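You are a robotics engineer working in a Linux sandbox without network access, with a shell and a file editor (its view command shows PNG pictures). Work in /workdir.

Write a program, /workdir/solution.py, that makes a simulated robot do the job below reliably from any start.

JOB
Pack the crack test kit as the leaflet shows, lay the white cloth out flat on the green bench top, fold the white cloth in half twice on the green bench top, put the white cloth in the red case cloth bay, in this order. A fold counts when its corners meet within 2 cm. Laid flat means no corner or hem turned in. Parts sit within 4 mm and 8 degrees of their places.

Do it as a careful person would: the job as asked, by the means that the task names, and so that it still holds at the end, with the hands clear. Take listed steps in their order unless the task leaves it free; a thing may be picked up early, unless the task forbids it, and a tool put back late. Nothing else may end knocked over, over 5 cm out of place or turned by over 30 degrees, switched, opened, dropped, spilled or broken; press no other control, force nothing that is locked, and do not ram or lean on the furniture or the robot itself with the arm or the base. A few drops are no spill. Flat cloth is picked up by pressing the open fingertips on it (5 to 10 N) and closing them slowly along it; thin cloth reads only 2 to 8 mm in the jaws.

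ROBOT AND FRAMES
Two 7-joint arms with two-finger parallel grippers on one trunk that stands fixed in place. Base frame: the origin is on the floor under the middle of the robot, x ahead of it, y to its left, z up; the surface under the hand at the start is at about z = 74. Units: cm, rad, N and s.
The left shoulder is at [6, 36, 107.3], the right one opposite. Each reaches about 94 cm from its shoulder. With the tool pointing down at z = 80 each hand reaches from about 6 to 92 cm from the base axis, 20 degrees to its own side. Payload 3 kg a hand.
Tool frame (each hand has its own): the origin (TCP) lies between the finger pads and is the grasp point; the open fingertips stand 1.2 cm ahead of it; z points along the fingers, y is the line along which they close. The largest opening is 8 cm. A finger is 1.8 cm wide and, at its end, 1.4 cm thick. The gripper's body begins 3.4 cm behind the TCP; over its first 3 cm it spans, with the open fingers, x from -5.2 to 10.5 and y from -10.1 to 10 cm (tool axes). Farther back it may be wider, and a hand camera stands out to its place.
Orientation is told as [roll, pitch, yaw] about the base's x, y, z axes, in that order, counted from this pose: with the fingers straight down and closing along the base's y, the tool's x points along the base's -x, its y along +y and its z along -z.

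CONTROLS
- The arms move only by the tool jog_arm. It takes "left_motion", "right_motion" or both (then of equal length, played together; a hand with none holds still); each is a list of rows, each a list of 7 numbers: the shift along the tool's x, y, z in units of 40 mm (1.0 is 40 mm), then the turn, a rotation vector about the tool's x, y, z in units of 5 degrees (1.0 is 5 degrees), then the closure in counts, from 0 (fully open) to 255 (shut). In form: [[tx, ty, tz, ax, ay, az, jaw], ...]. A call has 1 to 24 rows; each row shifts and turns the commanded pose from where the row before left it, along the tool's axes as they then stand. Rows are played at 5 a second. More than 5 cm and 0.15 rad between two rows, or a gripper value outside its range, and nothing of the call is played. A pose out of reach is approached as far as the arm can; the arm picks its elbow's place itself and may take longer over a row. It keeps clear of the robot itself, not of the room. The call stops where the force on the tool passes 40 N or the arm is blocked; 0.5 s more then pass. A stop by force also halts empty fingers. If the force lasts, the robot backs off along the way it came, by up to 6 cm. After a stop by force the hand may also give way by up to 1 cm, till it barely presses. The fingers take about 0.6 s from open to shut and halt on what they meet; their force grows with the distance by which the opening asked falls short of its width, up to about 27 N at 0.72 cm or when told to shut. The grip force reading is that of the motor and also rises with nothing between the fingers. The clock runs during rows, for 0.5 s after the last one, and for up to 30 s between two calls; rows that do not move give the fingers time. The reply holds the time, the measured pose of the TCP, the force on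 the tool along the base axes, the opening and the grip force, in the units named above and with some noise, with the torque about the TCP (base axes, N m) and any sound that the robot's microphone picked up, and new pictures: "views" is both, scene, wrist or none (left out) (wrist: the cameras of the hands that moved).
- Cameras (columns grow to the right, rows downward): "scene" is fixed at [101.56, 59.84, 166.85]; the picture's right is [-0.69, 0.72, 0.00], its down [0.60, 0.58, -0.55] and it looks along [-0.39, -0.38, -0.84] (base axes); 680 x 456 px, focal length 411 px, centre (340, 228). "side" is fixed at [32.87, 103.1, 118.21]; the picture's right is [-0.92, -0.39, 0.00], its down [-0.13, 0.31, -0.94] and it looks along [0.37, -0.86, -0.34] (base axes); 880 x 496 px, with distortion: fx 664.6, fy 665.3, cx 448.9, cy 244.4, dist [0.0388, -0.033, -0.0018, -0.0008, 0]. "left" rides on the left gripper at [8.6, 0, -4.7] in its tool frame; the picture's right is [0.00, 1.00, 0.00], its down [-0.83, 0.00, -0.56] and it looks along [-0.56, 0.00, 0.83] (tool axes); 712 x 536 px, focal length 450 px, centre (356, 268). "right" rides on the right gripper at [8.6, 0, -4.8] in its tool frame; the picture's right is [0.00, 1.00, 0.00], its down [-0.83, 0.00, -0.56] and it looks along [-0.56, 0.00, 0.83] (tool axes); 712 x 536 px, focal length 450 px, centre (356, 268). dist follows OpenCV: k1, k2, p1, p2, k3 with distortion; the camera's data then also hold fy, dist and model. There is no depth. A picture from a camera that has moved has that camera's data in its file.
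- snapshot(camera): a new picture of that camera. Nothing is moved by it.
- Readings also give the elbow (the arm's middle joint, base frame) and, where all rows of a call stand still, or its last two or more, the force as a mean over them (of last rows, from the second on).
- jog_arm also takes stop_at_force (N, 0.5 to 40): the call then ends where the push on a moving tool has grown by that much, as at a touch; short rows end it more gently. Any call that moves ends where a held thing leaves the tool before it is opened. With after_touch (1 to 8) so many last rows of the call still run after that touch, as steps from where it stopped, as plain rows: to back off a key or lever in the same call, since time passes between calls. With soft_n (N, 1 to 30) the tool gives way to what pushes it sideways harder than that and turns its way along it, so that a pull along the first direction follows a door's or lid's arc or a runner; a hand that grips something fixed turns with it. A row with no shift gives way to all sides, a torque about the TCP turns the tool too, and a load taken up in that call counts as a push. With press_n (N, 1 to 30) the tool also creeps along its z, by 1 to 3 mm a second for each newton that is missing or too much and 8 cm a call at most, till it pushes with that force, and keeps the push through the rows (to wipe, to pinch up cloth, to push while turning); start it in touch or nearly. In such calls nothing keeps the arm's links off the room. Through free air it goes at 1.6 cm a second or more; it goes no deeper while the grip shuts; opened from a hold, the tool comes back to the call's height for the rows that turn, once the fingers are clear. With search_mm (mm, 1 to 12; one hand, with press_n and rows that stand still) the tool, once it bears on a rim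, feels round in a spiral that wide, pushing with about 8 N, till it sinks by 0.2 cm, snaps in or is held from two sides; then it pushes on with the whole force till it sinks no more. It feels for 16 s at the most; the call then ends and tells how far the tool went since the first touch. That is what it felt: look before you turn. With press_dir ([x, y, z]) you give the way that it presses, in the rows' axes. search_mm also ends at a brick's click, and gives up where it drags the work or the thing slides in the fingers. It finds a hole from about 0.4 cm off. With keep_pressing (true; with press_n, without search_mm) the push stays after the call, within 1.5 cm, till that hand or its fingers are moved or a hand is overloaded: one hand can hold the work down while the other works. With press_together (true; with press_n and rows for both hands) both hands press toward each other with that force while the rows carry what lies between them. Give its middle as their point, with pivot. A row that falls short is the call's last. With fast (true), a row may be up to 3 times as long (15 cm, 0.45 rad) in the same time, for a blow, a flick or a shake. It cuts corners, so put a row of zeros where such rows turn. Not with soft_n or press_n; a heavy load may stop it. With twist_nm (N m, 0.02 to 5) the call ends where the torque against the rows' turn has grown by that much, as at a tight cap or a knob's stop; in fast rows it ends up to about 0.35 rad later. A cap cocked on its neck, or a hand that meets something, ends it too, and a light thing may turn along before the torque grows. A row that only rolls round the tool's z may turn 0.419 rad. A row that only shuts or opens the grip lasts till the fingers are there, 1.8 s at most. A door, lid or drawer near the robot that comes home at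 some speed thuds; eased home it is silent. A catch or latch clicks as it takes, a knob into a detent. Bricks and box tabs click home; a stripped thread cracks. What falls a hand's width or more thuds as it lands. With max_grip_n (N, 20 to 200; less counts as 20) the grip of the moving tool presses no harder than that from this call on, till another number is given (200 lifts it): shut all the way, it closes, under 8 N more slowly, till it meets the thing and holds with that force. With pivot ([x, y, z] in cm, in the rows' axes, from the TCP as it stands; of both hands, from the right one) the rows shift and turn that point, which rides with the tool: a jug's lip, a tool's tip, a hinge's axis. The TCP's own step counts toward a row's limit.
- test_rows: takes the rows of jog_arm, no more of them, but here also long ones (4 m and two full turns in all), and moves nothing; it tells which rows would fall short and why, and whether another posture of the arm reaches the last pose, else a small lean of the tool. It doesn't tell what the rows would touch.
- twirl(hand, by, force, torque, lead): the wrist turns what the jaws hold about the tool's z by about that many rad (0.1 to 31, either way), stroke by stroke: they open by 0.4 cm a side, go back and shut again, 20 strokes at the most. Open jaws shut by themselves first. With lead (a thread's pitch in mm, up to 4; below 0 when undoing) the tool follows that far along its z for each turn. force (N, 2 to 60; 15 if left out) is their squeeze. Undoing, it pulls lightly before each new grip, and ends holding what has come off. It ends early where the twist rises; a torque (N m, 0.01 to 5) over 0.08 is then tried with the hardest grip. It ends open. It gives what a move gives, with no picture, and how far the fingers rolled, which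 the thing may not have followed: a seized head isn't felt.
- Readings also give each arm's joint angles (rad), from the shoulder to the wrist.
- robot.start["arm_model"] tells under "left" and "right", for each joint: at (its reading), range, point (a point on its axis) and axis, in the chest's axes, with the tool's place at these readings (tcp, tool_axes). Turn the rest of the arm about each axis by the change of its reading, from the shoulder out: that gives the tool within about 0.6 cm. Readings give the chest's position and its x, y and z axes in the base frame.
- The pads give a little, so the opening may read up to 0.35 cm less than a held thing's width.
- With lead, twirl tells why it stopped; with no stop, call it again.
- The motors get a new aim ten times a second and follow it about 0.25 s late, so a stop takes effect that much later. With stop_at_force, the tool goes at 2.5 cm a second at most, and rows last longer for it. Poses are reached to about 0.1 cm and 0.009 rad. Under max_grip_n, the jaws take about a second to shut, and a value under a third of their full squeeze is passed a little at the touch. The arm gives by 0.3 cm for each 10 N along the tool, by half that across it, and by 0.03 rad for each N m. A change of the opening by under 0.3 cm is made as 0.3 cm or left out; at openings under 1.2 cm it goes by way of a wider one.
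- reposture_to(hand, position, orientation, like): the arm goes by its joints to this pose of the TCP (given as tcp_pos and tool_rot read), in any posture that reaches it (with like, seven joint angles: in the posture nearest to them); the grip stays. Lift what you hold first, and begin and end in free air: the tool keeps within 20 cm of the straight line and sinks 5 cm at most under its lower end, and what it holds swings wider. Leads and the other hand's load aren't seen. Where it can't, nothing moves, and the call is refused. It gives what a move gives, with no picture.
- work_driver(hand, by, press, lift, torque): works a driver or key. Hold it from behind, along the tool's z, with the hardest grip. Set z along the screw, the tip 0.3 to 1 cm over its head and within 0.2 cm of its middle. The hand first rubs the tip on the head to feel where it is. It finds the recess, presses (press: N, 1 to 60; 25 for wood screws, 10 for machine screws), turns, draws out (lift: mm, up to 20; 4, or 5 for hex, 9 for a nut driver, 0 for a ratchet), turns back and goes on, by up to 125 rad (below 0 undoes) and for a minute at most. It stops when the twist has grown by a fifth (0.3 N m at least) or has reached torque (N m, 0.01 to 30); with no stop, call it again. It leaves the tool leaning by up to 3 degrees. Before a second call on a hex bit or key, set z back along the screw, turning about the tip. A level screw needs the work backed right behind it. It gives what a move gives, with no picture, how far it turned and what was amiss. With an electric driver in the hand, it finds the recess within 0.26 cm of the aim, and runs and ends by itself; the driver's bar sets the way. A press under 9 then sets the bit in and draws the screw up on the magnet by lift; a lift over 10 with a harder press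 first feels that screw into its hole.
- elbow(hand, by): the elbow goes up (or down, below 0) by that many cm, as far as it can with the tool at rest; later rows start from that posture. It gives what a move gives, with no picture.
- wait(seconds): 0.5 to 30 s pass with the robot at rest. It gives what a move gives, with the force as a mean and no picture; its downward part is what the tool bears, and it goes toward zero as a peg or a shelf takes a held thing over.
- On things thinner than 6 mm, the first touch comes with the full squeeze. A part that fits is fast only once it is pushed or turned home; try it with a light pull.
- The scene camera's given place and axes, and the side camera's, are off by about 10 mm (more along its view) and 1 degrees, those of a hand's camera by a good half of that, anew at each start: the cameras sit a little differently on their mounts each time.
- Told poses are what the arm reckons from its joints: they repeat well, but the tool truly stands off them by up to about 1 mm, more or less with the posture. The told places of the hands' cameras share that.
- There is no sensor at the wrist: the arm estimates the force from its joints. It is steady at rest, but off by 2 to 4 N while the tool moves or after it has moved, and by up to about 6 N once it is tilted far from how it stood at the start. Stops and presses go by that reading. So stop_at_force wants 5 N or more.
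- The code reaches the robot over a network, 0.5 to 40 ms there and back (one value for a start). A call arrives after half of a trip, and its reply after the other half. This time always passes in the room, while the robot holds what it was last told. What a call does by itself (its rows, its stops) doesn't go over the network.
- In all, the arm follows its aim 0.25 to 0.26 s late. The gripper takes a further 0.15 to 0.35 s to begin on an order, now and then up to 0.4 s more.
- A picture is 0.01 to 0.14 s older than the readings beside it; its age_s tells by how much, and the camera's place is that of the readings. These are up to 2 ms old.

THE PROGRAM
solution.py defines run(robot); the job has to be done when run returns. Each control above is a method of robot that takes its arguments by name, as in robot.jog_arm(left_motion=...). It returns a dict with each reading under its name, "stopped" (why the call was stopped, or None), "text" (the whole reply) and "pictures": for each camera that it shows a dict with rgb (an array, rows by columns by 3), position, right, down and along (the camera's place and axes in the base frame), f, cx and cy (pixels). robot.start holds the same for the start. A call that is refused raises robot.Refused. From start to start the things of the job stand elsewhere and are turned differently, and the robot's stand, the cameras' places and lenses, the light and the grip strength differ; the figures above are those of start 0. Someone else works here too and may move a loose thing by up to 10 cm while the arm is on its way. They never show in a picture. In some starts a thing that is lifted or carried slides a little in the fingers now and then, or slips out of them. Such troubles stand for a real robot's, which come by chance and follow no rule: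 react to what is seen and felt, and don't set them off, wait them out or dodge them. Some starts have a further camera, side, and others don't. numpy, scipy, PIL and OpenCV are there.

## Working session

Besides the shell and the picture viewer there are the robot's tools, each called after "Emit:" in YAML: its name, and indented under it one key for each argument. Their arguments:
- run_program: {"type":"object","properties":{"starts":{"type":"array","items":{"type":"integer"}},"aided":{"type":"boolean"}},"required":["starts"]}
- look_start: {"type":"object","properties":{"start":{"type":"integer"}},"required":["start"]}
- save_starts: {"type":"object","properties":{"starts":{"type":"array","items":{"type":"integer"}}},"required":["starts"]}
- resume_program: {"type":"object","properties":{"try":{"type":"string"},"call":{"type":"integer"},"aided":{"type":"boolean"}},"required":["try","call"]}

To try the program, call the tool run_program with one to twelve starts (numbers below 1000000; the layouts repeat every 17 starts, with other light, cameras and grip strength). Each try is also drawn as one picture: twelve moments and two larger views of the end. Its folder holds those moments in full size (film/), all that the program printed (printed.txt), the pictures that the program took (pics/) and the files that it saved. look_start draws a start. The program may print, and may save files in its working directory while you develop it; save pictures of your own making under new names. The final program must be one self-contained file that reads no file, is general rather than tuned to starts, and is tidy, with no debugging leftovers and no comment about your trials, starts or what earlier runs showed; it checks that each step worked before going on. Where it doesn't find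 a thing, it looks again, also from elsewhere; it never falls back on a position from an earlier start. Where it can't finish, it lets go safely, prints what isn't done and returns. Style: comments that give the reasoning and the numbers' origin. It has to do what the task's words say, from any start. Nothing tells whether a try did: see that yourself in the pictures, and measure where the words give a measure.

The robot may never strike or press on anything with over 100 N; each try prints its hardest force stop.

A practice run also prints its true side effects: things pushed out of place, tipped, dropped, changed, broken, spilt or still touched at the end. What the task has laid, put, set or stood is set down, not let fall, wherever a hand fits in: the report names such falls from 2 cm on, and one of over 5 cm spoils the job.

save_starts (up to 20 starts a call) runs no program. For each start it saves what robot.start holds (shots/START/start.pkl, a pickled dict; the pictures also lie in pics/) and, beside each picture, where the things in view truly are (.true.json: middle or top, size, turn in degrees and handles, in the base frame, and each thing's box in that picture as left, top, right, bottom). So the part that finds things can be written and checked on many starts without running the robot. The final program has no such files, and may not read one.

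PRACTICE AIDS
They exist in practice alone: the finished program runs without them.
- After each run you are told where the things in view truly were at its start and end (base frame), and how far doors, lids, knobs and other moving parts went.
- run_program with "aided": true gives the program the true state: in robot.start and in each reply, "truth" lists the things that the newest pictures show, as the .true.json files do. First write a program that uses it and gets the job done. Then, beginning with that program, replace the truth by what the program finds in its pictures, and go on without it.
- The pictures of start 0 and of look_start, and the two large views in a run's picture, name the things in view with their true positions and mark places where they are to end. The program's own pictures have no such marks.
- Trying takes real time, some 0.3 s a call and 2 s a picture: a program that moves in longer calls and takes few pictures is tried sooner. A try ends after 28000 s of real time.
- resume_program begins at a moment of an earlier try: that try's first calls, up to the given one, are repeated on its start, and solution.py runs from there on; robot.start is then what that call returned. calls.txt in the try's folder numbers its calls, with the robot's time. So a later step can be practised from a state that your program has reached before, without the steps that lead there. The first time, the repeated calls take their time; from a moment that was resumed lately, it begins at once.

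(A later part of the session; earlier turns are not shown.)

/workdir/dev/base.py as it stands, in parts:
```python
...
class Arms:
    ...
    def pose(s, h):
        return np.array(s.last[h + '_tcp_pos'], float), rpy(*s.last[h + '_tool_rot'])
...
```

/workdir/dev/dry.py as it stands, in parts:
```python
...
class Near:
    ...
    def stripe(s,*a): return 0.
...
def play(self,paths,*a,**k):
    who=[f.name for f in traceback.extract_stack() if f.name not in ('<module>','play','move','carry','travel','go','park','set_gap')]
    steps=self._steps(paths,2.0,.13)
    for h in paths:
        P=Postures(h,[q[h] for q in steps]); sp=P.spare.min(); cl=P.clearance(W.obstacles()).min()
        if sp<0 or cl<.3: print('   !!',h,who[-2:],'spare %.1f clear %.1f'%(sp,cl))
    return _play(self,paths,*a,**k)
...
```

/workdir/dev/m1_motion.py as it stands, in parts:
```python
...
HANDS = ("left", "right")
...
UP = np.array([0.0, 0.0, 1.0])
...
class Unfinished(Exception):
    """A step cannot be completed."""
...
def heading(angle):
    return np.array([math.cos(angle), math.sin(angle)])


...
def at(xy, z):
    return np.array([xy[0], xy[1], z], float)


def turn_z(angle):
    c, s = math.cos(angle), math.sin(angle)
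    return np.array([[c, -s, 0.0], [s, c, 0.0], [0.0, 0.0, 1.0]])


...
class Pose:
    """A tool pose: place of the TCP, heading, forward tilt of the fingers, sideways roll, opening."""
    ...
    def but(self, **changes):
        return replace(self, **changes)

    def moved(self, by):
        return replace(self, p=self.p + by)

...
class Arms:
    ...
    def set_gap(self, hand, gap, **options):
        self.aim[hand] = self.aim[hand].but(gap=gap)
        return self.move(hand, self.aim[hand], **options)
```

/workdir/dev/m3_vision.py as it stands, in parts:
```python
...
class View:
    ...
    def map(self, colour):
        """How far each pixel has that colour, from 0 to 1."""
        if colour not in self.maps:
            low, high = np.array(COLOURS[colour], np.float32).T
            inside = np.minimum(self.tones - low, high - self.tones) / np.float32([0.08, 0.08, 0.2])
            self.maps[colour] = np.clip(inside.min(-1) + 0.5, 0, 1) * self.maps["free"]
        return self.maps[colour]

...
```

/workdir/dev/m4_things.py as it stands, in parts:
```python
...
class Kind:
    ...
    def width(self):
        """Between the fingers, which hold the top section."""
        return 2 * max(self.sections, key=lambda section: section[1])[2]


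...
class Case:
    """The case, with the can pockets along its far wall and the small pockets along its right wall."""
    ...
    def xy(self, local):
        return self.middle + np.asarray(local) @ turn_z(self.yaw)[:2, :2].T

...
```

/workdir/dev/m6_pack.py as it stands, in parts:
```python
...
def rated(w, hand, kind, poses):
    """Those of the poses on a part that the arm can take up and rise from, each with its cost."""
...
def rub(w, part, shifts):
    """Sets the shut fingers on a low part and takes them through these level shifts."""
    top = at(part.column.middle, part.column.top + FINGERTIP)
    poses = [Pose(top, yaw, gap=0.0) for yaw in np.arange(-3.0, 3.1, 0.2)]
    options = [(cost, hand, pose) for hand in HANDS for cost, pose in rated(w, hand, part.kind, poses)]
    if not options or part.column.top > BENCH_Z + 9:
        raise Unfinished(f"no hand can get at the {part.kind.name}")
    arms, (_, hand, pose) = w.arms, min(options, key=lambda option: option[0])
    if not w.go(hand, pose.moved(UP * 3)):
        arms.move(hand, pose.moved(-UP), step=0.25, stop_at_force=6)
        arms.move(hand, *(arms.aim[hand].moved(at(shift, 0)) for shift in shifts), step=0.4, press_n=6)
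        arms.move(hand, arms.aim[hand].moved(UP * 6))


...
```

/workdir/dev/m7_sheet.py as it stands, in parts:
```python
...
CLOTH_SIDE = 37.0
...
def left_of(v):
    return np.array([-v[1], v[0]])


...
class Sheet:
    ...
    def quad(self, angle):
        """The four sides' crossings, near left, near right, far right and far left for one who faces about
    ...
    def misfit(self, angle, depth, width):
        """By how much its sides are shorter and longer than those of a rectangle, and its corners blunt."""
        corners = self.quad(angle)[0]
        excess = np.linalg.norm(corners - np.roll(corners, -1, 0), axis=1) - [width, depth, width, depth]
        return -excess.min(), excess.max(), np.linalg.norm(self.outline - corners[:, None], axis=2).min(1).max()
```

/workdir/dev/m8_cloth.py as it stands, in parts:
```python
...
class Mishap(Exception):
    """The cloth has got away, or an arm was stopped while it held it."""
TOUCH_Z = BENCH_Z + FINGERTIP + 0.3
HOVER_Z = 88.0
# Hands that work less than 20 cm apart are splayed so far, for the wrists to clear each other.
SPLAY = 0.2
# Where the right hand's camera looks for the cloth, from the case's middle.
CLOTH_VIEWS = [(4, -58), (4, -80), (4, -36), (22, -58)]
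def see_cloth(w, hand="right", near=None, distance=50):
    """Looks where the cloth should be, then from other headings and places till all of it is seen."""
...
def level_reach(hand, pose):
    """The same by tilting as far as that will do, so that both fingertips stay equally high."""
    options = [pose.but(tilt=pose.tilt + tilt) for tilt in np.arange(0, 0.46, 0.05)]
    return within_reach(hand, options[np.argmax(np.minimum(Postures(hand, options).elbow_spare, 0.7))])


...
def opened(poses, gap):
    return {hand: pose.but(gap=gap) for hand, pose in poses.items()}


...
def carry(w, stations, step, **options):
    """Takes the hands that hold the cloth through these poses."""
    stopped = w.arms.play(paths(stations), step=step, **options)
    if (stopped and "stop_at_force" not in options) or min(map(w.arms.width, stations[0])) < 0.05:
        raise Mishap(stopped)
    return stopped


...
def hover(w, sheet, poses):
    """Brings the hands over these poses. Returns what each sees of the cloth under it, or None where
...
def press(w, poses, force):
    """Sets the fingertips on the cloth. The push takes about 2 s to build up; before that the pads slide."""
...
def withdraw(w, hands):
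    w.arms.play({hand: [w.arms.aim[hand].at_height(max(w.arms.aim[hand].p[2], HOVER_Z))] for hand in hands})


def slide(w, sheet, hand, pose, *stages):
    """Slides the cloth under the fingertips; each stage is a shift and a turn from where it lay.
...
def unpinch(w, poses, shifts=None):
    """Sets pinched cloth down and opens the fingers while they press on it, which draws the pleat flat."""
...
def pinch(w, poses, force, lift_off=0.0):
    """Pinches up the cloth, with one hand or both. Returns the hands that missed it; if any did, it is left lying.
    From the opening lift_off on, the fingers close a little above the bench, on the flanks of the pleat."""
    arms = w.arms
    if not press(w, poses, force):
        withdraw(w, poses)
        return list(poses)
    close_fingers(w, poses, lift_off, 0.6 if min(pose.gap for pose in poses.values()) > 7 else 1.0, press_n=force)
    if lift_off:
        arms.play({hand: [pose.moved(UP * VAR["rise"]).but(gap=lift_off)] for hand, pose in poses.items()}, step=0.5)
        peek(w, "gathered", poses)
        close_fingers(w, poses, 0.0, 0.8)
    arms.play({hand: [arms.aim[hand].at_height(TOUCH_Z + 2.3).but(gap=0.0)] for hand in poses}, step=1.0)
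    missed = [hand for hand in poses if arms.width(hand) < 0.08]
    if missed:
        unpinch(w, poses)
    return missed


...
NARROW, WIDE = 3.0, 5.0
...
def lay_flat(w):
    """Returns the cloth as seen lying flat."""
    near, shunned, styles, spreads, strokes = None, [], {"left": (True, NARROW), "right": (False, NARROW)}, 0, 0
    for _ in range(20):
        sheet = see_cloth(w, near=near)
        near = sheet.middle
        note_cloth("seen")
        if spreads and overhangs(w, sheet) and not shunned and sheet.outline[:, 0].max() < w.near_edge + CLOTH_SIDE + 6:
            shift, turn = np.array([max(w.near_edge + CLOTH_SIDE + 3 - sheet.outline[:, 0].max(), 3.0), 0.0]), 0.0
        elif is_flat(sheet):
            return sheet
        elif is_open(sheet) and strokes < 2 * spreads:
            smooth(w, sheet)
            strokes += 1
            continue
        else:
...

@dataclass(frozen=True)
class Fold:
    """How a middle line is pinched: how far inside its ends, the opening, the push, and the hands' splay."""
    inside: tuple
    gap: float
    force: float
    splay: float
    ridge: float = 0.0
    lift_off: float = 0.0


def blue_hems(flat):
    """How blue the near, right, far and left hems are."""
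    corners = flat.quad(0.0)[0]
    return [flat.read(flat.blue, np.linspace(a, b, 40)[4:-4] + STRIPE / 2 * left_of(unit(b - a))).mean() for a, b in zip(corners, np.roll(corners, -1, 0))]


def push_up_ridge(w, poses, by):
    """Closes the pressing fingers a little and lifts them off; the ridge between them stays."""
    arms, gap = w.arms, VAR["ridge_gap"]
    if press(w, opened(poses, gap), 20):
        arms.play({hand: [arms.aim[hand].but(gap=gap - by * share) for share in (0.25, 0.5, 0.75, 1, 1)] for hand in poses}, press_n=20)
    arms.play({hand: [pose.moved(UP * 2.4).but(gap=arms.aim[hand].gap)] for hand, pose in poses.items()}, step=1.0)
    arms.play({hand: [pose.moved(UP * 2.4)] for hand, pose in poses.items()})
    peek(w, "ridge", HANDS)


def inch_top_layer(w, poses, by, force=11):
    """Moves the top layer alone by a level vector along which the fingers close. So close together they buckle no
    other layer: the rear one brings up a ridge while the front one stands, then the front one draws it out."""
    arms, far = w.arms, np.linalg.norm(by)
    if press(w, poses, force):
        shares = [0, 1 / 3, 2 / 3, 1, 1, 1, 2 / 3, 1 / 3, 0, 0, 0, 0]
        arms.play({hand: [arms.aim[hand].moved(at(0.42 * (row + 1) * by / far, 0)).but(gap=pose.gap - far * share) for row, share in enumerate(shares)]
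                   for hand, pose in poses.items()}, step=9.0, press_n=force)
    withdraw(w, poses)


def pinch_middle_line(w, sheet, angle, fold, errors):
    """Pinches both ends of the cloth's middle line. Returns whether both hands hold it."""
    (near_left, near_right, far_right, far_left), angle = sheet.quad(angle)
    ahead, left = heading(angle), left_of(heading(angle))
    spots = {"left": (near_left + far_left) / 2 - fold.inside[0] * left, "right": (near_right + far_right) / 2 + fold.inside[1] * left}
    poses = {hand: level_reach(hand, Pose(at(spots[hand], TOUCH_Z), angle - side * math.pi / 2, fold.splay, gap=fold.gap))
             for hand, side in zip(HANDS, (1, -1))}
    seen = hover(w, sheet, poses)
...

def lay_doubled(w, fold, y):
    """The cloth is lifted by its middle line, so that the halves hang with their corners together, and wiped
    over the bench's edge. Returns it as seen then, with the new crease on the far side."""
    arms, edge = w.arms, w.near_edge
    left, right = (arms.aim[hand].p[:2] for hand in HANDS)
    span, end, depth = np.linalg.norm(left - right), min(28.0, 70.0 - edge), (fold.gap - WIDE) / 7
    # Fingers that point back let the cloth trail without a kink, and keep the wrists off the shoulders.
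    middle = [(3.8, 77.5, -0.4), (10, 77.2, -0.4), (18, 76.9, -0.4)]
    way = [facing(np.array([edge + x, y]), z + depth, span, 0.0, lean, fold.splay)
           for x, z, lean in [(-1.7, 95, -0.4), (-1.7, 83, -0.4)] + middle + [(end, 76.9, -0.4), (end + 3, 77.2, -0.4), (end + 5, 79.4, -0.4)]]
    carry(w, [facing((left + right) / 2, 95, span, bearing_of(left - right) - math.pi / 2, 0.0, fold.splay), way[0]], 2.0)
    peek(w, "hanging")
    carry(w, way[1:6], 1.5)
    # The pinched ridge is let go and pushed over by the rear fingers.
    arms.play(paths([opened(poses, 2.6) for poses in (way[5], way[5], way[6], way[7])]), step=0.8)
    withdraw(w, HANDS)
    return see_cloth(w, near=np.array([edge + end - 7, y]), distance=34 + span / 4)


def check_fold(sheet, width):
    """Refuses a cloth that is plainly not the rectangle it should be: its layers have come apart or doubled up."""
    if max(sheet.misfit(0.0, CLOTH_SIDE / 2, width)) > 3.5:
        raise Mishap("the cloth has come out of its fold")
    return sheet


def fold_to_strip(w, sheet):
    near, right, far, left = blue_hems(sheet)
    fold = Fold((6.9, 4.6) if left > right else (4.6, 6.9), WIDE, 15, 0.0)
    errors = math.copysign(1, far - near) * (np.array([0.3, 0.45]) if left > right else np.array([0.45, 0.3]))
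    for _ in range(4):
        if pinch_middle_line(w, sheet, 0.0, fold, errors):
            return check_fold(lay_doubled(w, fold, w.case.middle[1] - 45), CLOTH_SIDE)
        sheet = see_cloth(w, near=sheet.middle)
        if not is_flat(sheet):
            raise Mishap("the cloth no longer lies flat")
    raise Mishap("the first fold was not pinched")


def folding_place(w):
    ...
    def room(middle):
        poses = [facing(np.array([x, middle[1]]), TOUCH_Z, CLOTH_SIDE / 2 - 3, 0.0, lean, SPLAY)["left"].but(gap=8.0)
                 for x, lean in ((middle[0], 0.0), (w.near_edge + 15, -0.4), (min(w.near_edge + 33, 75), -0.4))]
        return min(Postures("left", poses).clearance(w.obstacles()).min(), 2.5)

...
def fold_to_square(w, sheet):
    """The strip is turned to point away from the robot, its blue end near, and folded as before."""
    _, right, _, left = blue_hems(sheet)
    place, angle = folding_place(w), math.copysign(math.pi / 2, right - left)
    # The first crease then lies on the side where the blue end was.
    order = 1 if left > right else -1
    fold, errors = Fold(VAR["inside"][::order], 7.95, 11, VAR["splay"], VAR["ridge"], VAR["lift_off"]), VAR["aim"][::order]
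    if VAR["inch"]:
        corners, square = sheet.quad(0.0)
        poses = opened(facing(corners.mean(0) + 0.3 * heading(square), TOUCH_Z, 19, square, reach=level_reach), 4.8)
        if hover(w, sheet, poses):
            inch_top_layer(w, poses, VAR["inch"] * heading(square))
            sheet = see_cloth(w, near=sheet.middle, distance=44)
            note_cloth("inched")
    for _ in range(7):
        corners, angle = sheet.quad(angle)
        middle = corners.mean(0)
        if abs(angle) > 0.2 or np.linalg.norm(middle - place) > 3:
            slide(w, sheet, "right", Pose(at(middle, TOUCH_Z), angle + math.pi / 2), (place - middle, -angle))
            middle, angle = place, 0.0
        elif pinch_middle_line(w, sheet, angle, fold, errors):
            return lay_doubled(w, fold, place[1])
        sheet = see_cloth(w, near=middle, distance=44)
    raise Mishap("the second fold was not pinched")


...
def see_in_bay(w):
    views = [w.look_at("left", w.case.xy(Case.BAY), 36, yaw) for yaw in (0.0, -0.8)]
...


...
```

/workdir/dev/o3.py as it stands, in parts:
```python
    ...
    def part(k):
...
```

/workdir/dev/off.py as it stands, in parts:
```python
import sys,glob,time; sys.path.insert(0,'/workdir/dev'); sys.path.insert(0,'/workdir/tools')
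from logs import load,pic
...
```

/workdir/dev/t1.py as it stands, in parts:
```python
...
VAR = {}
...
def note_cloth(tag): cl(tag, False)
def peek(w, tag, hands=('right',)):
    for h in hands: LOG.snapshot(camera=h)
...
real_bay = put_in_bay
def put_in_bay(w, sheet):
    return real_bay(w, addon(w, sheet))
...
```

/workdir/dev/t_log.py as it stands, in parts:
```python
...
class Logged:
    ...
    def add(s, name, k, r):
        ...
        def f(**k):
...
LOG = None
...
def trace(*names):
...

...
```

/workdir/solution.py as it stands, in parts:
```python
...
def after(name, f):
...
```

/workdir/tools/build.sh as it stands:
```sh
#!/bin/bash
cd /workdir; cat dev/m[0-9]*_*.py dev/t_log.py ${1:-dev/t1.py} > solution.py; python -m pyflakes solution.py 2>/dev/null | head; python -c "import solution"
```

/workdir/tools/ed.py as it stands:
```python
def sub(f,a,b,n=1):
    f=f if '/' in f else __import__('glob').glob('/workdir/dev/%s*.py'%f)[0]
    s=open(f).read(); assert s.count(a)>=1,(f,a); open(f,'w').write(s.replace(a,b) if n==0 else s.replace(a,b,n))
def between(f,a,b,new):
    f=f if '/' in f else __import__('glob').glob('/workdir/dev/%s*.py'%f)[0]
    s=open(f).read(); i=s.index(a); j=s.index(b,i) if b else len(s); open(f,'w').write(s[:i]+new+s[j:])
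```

```bash
cd /workdir && cp dev/m8_cloth.py dev/m8_069.bak && cp dev/t1.py dev/t1_069.py && for f in runs/06[789]_start*/notes.txt; do grep -A1 -E "CLOTH strip" $f | tr '\n' ' ' | sed -E 's/\[\[.*\]\]//; s/\[[0-9]+ [0-9]+s\]//g' | cut -c1-120; echo; done | grep strip | sort -k3 -n | cut -c13-90 | awk 'NR%2==0'; python - <<'E'
import sys; sys.path.insert(0,'/workdir/tools')
from ed import *
sub('m8','''        arms.play({hand: [pose.moved(UP * VAR["rise"]).but(gap=lift_off)] for hand, pose in poses.items()}, step=0.5)
        peek(w, "gathered", poses)
''','''        arms.play({hand: [pose.moved(UP * 0.9).but(gap=lift_off)] for hand, pose in poses.items()}, step=0.5)
''')
sub('m8','''        note_cloth("seen")
''','')
between('m8','@dataclass(frozen=True)\nclass Fold:','def blue_hems','''@dataclass(frozen=True)
class Fold:
    """How a middle line is pinched, for a cloth whose blue hems lie near and left."""
    inside: tuple           # how far inside the line's left and right end
    ahead: tuple            # how far ahead of the middle stripe's centre there
    gap: float
    force: float
    skew: float = 0.0       # turn of the closing direction, which shifts the halves along the crease
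    splay: float = 0.0
    ridge: float = 0.0      # see push_up_ridge
    lift_off: float = 0.0   # see pinch

    def mirrored(self, sideways, lengthwise):
        order, sign = -1 if sideways else 1, -1 if lengthwise else 1
        return replace(self, inside=self.inside[::order], ahead=tuple(sign * a for a in self.ahead[::order]), skew=order * sign * self.skew)


# The weave wavers by up to 0.5 cm, most at the hems, so the pinches sit well inside them.
FIRST_FOLD = Fold(inside=(6.9, 4.6), ahead=(-0.3, -0.45), gap=WIDE, force=15)
# Two layers need the widest opening. The first crease is a stiff tube that buckles askew, so that hand keeps
# 4.4 cm off it; the hands are then 12.6 cm apart, which takes more splay.
SECOND_FOLD = Fold(inside=(4.4, 1.5), ahead=(-0.2, -0.2), gap=7.95, force=11, splay=0.3, ridge=2.6, lift_off=3.4)


''')
between('m8','def push_up_ridge','def lay_doubled','''def push_up_ridge(w, poses, by):
    """Closes the pressing fingers a little and lifts them off. The low ridge that stays between them makes
    both layers buckle there, and upward, in the pinch that follows; it takes 20 N to drag the lower one."""
    arms, gap = w.arms, 7.0
    if press(w, opened(poses, gap), 20):
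        arms.play({hand: [arms.aim[hand].but(gap=gap - by * share) for share in (0.25, 0.5, 0.75, 1, 1)] for hand in poses}, press_n=20)
    arms.play({hand: [pose.moved(UP * 2.4).but(gap=arms.aim[hand].gap)] for hand, pose in poses.items()}, step=1.0)
    arms.play({hand: [pose.moved(UP * 2.4)] for hand, pose in poses.items()})


def pinch_middle_line(w, sheet, angle, fold):
    """Pinches the cloth's middle line near both ends. Returns whether both hands hold it."""
    (near_left, near_right, far_right, far_left), angle = sheet.quad(angle)
    ahead, left = heading(angle), left_of(heading(angle))
    spots = {"left": (near_left + far_left) / 2 - fold.inside[0] * left, "right": (near_right + far_right) / 2 + fold.inside[1] * left}
    poses = {hand: level_reach(hand, Pose(at(spots[hand], TOUCH_Z), angle - side * math.pi / 2 + fold.skew, fold.splay, gap=fold.gap))
             for hand, side in zip(HANDS, (1, -1))}
    seen = hover(w, sheet, poses)
    if not seen:
        return False
    for hand, side, offset in zip(HANDS, (1, -1), fold.ahead):
        poses[hand] = poses[hand].moved(at((seen[hand].stripe(spots[hand] - 0.4 * side * left, ahead) + offset) * ahead, 0))
    if fold.ridge:
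        push_up_ridge(w, poses, fold.ridge)
    return not pinch(w, poses, fold.force, fold.lift_off)


''')
sub('m8','''    peek(w, "hanging")
''','')
sub('m8','''    fold = Fold((6.9, 4.6) if left > right else (4.6, 6.9), WIDE, 15, 0.0)
    errors = math.copysign(1, far - near) * (np.array([0.3, 0.45]) if left > right else np.array([0.45, 0.3]))
''','''    fold = FIRST_FOLD.mirrored(right > left, far > near)
''')
sub('m8','pinch_middle_line(w, sheet, 0.0, fold, errors)','pinch_middle_line(w, sheet, 0.0, fold)')
between('m8','    order = 1 if left > right else -1\n','    for _ in range(7):','''    fold = SECOND_FOLD.mirrored(right > left, False)
''')
sub('m8','''        elif pinch_middle_line(w, sheet, angle, fold, errors):
            return lay_doubled(w, fold, place[1])''','''        elif pinch_middle_line(w, sheet, angle, fold):
            return check_fold(lay_doubled(w, fold, place[1]), CLOTH_SIDE / 2)''')
sub('m8','CLOTH_SIDE / 2 - 3, 0.0, lean, SPLAY)["left"]','CLOTH_SIDE / 2 - 3, 0.0, lean, 0.2)["left"]')
sub('m8','''# Hands that work less than 20 cm apart are splayed so far, for the wrists to clear each other.
SPLAY = 0.2
''','')
between('m8','def put_in_bay',None,'''def take_by_crease(w, sheet):
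    """Slides the square beside the case, its second crease toward it, and pinches that crease with the left hand."""
    place, ahead, angle, gap = w.case.xy((-8.0, -38)), w.case.yaw + math.pi / 2, 0.0, 5.4
    for force in (10, 16, 16):
        corners, angle = sheet.quad(angle)
        middle = corners.mean(0)
        if np.linalg.norm(middle - place) > 3 or abs(angle - ahead) > 0.15:
            slide(w, sheet, "right", Pose(at(middle, TOUCH_Z + 0.3), angle), (place - middle, ahead - angle))
            sheet = see_cloth(w, "left", place, 36)
            corners, angle = sheet.quad(ahead)
        # One finger stands on the bench as a wall; the other starts 4.6 cm in and rolls the crease against it.
        # The hand is rolled by the 1 cm that this finger stands higher.
        crease = (corners[2] + corners[3]) / 2
        grasp = {"left": Pose(at(crease + (gap / 2 - 4.6) * heading(angle), TOUCH_Z + 0.3), angle - math.pi / 2, roll=-0.18, gap=gap)}
        if hover(w, sheet, grasp) and not pinch(w, grasp, force):
            # The outer layer alone reads about 0.2 cm.
            if w.arms.width("left") > 0.27:
                return
            unpinch(w, grasp)
        sheet = see_cloth(w, "left", place, 36)
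    raise Mishap("the crease was not pinched")


# From the case's middle: the held crease clears the 78.8 cm wall with room for the cloth to sag, and comes
# down gradually, so that the square trails behind it and ends in the middle of the bay.
WAY_INTO_BAY = [(-7.5, -28, 78), (-7.2, -20, 85), (-6.6, -9, 85), (-6.0, -2, 81.5), (-5.2, 5, 79), (-4.5, 11.6, 77.3)]


def put_in_bay(w, sheet):
    """Hanging from one point the square would fall into pleats, so it is drawn low over the case's right wall."""
    case, bay = w.case, w.case.xy(Case.BAY)
    take_by_crease(w, sheet)
    carry(w, [{"left": Pose(at(case.xy((x, y)), z), case.yaw, gap=0.0)} for x, y, z in WAY_INTO_BAY], 1.2)
    w.arms.set_gap("left", 2.6)
    withdraw(w, ["left"])
    for _ in range(3):
        sheet = see_in_bay(w)
        if not sheet.found:
            break
        if (np.abs((sheet.outline - bay) @ turn_z(case.yaw)[:2, :2]) < np.add(Case.BAY_HALF, 0.8)).all():
            return sheet
        corners, angle = sheet.quad(case.yaw)
        slide(w, sheet, "left", Pose(at(corners.mean(0), TOUCH_Z + 0.6), angle), (bay - corners.mean(0), case.yaw - angle))
    raise Unfinished("the cloth does not lie within the bay")
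''')
# rub may lean to reach far parts
sub('m6','''    poses = [Pose(top, yaw, gap=0.0) for yaw in np.arange(-3.0, 3.1, 0.2)]
    options = [(cost, hand, pose) for hand in HANDS for cost, pose in rated(w, hand, part.kind, poses)]
''','''    poses = [Pose(top, yaw, tilt, gap=0.0) for yaw in np.arange(-3.0, 3.1, 0.2) for tilt in (0.0, 0.3, 0.6)]
    options = [(cost + 4 * pose.tilt, hand, pose) for hand in HANDS for cost, pose in rated(w, hand, part.kind, poses)]
''')
E
grep -n "VAR\|note\|peek" dev/m*.py; grep -h " width " runs/06[89]_start*/notes.txt | sed 's/.*width//' | tr '\n' ';'; cat dev/dry.py | head -60
```

```text
 0.2/0.0  0.51 75.70  Sheet.misfit  -> (-0.19 1.03 0.61) 
 0.3/0.7  0.52 75.70  Sheet.misfit  -> (-0.13 1.16 0.58) 
 0.4/0.4  0.51 75.60  Sheet.misfit  -> (-0.11 1.30 0.63) 
 0.4/0.9  0.51 75.70  Sheet.misfit  -> (-0.15 1.35 0.66) 
 0.4/1.2  0.51 75.80  Sheet.misfit  -> (-0.11 1.39 0.76) 
 0.5/0.9  0.51 75.70  Sheet.misfit  -> (-0.07 1.39 0.72) 
 0.6/1.1  0.51 75.70  Sheet.misfit  -> (-0.21 1.38 0.72) 
 0.7/0.2  0.51 75.60  Sheet.misfit  -> (-0.10 1.02 0.63) 
 0.7/0.6  0.52 75.70  Sheet.misfit  -> (-0.07 0.98 0.44) 
 0.8/0.1  0.50 75.70  Sheet.misfit  -> (-0.11 0.64 0.72) 
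 0.8/0.2  0.52 75.80  Sheet.misfit  -> (-0.12 0.92 0.61) 
 0.9/0.4  0.51 75.70  Sheet.misfit  -> (-0.11 1.33 0.55) 
 1.0/0.8  0.50 76.60  Sheet.misfit  -> (1.33 1.78 0.99) 
 2.0/3.6  0.53 76.00  Sheet.misfit  -> (0.26 1.87 1.15) 
 2.2/1.7  0.47 77.50  Sheet.misfit  -> (1.49 0.81 1.30) 
 8.4/0.8  0.47 76.90  Sheet.misfit  -> (1.15 -0.09 1.09) 
 12.0/1.1  0.47 77.00  Sheet.misfit  -> (1.46 1.03 1.60) 
 0.33 4.20 10; 0.36 5.40 10; 0.39 4.20 10; 1.10 4.20 10; 0.40 5.40 10; 1.21 4.20 10; 0.85 5.40 10; 0.31 4.20 10; 0.37 5.40 10; 0.40 5.40 10; 0.84 5.40 10; 1.19 5.40 10; 0.30 5.40 10; 0.33 5.40 16; 0.33 5.40 10; 0.82 5.40 10; 0.35 5.40 10; 0.90 5.40 10; 0.40 5.40 10; 0.35 5.40 10; 0.36 5.40 10;# dry run of the cloth steps with a fake robot that only integrates rows
__name__='x'
exec(open('/workdir/dev/o5.py').read())
import pickle
VAR={"bay":[(5.4,4.6,10)],"inside":(4.4,1.5),"ridge":2.6,"ridge_gap":7,"lift_off":4.8,"rise":.9,"inch":1.4,"lean":1,"splay":.3,"aim":(-.2,-.2),"roll":.18,"carry":.6}
def second_errors(): return (0,0)
def peek(*a): pass
def both_layers(*a): return True
def note(*a): a[0]=="leans" and print(*a)
def note_cloth(t): pass
class Fake:
    def __init__(s):
        s.P={'left':(np.array([36.,52,110]),TOOL_DOWN.copy(),8.),'right':(np.array([36.,-52,110]),TOOL_DOWN.copy(),8.)}; s.n=0; s.start=s.rep(); s.worst=[]
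    def rep(s):
        r={'stopped':None,'text':''}
        for h,(p,R,g) in s.P.items():
            r.update({h+'_tcp_pos':p,h+'_tool_rot':Rotation.from_matrix(R@TOOL_DOWN).as_euler('xyz'),h+'_width':max(g,.4),h+'_grip_force':20 if g<.1 else 0,h+'_wrist_force':[0,0,0],h+'_joint angles':[0]*7})
        return r
    def test_rows(s,**k): return {'text':''}
    def jog_arm(s,**k):
        for h in HANDS:
            rows=k.get(h+'_motion',[]); assert len(rows)<=24
            for r in rows:
                p,R,g=s.P[h]; assert np.linalg.norm(r[:3])*4<=5 and np.linalg.norm(r[3:6])*5/57.3<=.15,r
                s.P[h]=(p+R@np.array(r[:3])*4,R@Rotation.from_rotvec(np.array(r[3:6])*5,degrees=True).as_matrix(),8-r[6]*8/255)
            s.n+=len(rows)/ (2 if len([x for x in k if 'motion' in x])==2 else 1)
        return s.rep()
def rect(c,a,d,wd):
    s=Sheet.__new__(Sheet); s.low=np.array([20.,-80]); g=lattice(np.arange(700),np.arange(1300)).reshape(700,1300,2)*CELL+s.low
    l=np.abs((g-c)@turn_z(a)[:2,:2]); s.mask=(l[...,0]<d/2)&(l[...,1]<wd/2); s.area=s.mask.sum()*.01; s.found=s.whole=True; s.light=s.mask*1.; s.blue=s.mask*0.
    contour = max(cv2.findContours(s.mask.astype(np.uint8), cv2.RETR_EXTERNAL, cv2.CHAIN_APPROX_NONE)[0], key=len); s.outline=s.low+CELL*contour[:,0,::-1]; s.middle=np.array(c,float); s.depth=CELL*ndimage.distance_transform_edt(s.mask); return s
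class Near:
    def edge(s,*a): return 0.
    def stripe(s,*a): return 0.
close_up=lambda *a:Near()
_play=Arms.play
import traceback
def play(self,paths,*a,**k):
    who=[f.name for f in traceback.extract_stack() if f.name not in ('<module>','play','move','carry','travel','go','park','set_gap')]
    steps=self._steps(paths,2.0,.13)
    for h in paths:
        P=Postures(h,[q[h] for q in steps]); sp=P.spare.min(); cl=P.clearance(W.obstacles()).min()
        if sp<0 or cl<.3: print('   !!',h,who[-2:],'spare %.1f clear %.1f'%(sp,cl))
    return _play(self,paths,*a,**k)
Arms.play=play
for n in eval(sys.argv[1]):
    w,T=fake(n); W=w; w.robot=Fake(); w.arms=Arms(w.robot); e,cy=w.near_edge,w.case.middle[1]
    for k in KINDS: w.parts[k.name]=w.home(k)
    class V:
        def project(s,p): return p
        def read(s,p,c): return np.zeros(3)
    w.look=lambda h:V()
    lx,y=laying_place(w,(math.pi/4,0)); fp,fa=folding_place(w),0.; R=turn_z(fa)[:2,:2]
    print(n,'case',w.case.middle,'line',lx,y-cy,'place',fp-(e,cy))
    Q=[rect((e+22,y),.1,33,37),rect((e+22,y),.1,34,37),rect((e+22,y),0,37,37),rect((e+20,cy-45),0,18.5,37),rect((e+25,cy-45),0,18.5,37),rect(fp,fa,37,18.5),rect((e+20,fp[1]),fa,18.5,18.5),rect(w.case.xy((-8.5,-38)),1.55,18.5,18.5)]
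    def see_cloth(w,hand='right',near=None,distance=50):
        w.look_at(hand,Q[0].middle,distance,0.); return Q.pop(0) if len(Q)>1 else Q[0]
    def see_in_bay(w): return rect(w.case.xy(Case.BAY),1.55,18.5,18.5)
    def slide_whole(*a): print('slide',a[2:]); Q.insert(0,rect(a[1].middle+a[2],.1+a[3],33,37))
    s=lay_flat(w); s=fold_to_strip(w,s); s=fold_to_square(w,s); put_in_bay(w,s); print('  rows',w.robot.n); drop_over_bench(w)
```

```bash
cd /workdir && python - <<'E'
import sys; sys.path.insert(0,'/workdir/tools')
from ed import *
between('m8','def check_fold','def fold_to_strip','''def check_fold(sheet, width):
    """Refuses a cloth that is plainly not the rectangle it should be. Layers whose corners meet
    within 2 cm keep its sides and corners within about 1.5 cm of that rectangle's."""
    if max(sheet.misfit(0.0, CLOTH_SIDE / 2, width)) > 2.4:
        raise Mishap("the cloth's corners do not meet")
    return sheet


''')
E
cat > dev/t1.py <<'E'

trace('calibrate', 'search_part', 'plan_transfer', 'find_in_fingers+', 'take', 'lower_into', 'transfer', 'is_there', 'find_again', 'Case.fitted', 'plan_lift', 'pinch', 'is_flat', 'Sheet.misfit', 'laying_place', 'slide+',
      'pinch_middle_line', 'blue_hems', 'folding_place', 'Sheet.edge', 'Sheet.stripe', 'turn_brush+', 'rub', 'is_perched', 'drop_over_bench')
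def note(*a): LOG.note(*a)
def corners_now():
    t = LOG.T.get('white cloth') or {}; return t, np.array(t.get('own_corners', np.zeros((4, 3))))
def cl(tag, line=True):
    t, c = corners_now()
    d = lambda i, j: np.linalg.norm(c[i, :2] - c[j, :2])
    m = {'flat': t.get('lies_open'), 'seen': t.get('lies_open'), 'strip': '%.1f/%.1f' % (d(0, 3), d(1, 2))}.get(tag, '%.1f' % max(d(i, j) for i in range(4) for j in range(4)))
    LOG.note('CLOTH', tag, m, c.tolist(), t.get('lies_open'), t.get('top_z'))
    if line: LOG.line += ' %s %s' % (tag, m)
def peek(tag, hands=('right',)):
    for h in hands: LOG.snapshot(camera=h)
    cl(tag, False)
def choose(robot):
    global FIRST_FOLD, SECOND_FOLD
    import os, re
    m = re.search(r'start(\d+)', os.getcwd())
    n = int(m[1]) if m else int(robot.start['pictures']['left']['rgb'].astype(np.int64).sum())
    a, b, c, d = dict(skew=-0.1), dict(skew=-0.18), dict(inside=(6.9, 6.9)), dict(skew=-0.1, inside=(6.9, 6.9))
    F = lambda l, r, o: dict(ahead=(l, r), lift_off=o)
    table = [(a, F(-.5, -.5, 3.4)), (a, F(-.2, -.55, 3.4)), (c, F(-.5, -.5, 3.4)), (b, F(-.8, -.8, 3.4)), (a, F(-.5, -.5, 4.8)), (c, F(-.2, -.55, 4.8)),
             (b, F(-.5, -.5, 3.4)), (a, F(-.8, -.8, 4.8)), (c, F(-.5, -.8, 3.4)), (b, F(-.2, -.55, 3.4)), (d, F(-.5, -.8, 4.8)), (b, F(-.5, -.5, 4.8))]
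    one, two = table[(n - 191) % 12]
    FIRST_FOLD, SECOND_FOLD = replace(FIRST_FOLD, **one), replace(SECOND_FOLD, **two)
    LOG.note('VAR', one, two, os.getcwd()); LOG.line = ''.join(str(list(one.values()) + list(two.values())).split())
def around(name, before=None, after=None):
    g = globals()[name]
    def h(*a, **k):
        if before: before(*a)
        try: r = g(*a, **k)
        except (Mishap, Unfinished) as e: LOG.note('RAISED', name, e); LOG.line += ' !' + name; raise
        if after: after(r, *a)
        return r
    globals()[name] = h
def mark(t): LOG.line += t
FLAG = set()
def once(flag, f):
    def g(*a):
        if flag in FLAG: FLAG.discard(flag); f(*a)
    return g
around('pinch_middle_line', lambda *a: FLAG.add('aim'), lambda r, w, *a: (FLAG.discard('aim'), peek('pinched'), note('widths', *map(w.arms.width, HANDS))))
around('press', once('aim', lambda w, poses, f: (cl('before', False), note('aims', *(q.p for q in poses.values())))))
around('lay_doubled', lambda *a: FLAG.add('hang'), lambda s, w, fold, y: cl('square' if fold.ridge else 'strip'))
around('carry', None, once('hang', lambda *a: peek('hanging')))
around('take_by_crease', None, lambda r, w, s: (peek('bay pinch', ['left']), note(' width', w.arms.width('left'))))
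around('pack', None, lambda r, w: mark(' packed %d' % LOG.t))
around('spread', None, lambda *a: mark(' S')); around('smooth', None, lambda *a: mark('m'))
around('lay_flat', None, lambda *a: cl('flat')); around('check_fold')
around('put_in_bay', None, lambda s, *a: (cl('bay'), s.misfit(1.57, 18.5, 18.5)))
real_run = run
@logged
def run(robot):
    LOG.cap = 700; choose(robot); real_run(robot); mark(' t%d' % LOG.t)
E
bash tools/build.sh && python -c "import solution" && sed -i 's/,rect((e+25,cy-45),0,18.5,37),rect(fp/,rect(fp/' dev/dry.py && cat dev/o5.py | head -12 && python dev/dry.py "[0,3,8,14]"
```

```text
exec(open('/workdir/dev/off.py').read())
import json
def fake(s):
    T={}
    for c in ('scene','left','right'):
        j=json.load(open(f'/workdir/shots/{s}/pics/000_{c}.true.json'))
        for t in (j if isinstance(j,list) else j.get('things',j)): T[t['name']]=t
    w=Workplace.__new__(Workplace); c=np.array(T['red case']['centre'][:2]); w.case=Case(c,0.); w.unknown=[]; w.near_edge=c[0]-21.3
    w.pockets=dict(zip(('white can','red can','blue can'),Case.CAN_POCKETS),**Case.SMALL_POCKETS)
    m=np.array(T['test kit leaflet']['centre'][:2]) if 'test kit leaflet' in T else c+[30,-3]
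    w.leaflet=[Column(m+[k*1.35,0],74+(k+1)*5.3,(9.65-k*1.35,21)) for k in range(5)]
    w.parts={k.name:Part(k,at(T[NAMES[k.name]]['centre'],74),turn_z(wrap(math.radians(T[NAMES[k.name]]['yaw']+90),math.pi))) for k in KINDS}
0 case [60.5 35. ] line 34.0 -54.0 place [ 22.5 -38. ]
  rows 957.0
3 case [50.5 20. ] line 34.8 -43.0 place [ 26.8 -38. ]
   !! right ['lay_flat', 'spread'] spare -0.3 clear 2.7
  rows 956.0
8 case [65.5 35. ] line 31.0 -53.0 place [ 22.5 -38. ]
slide (array([-4.,  2.]), 0.0)
   !! left ['spread', 'unpinch'] spare -0.0 clear 2.4
  rows 955.0
14 case [45.5 35. ] line 39.8 -43.0 place [ 31.8 -38. ]
   !! right ['fold_to_strip', 'lay_doubled'] spare -0.0 clear 1.6
   !! right ['fold_to_square', 'lay_doubled'] spare -0.0 clear 1.8
   !! right ['see_cloth', 'look_at'] spare -0.8 clear 17.4
   !! left ['put_in_bay'] spare -1.8 clear 1.6
  rows 934.0
```

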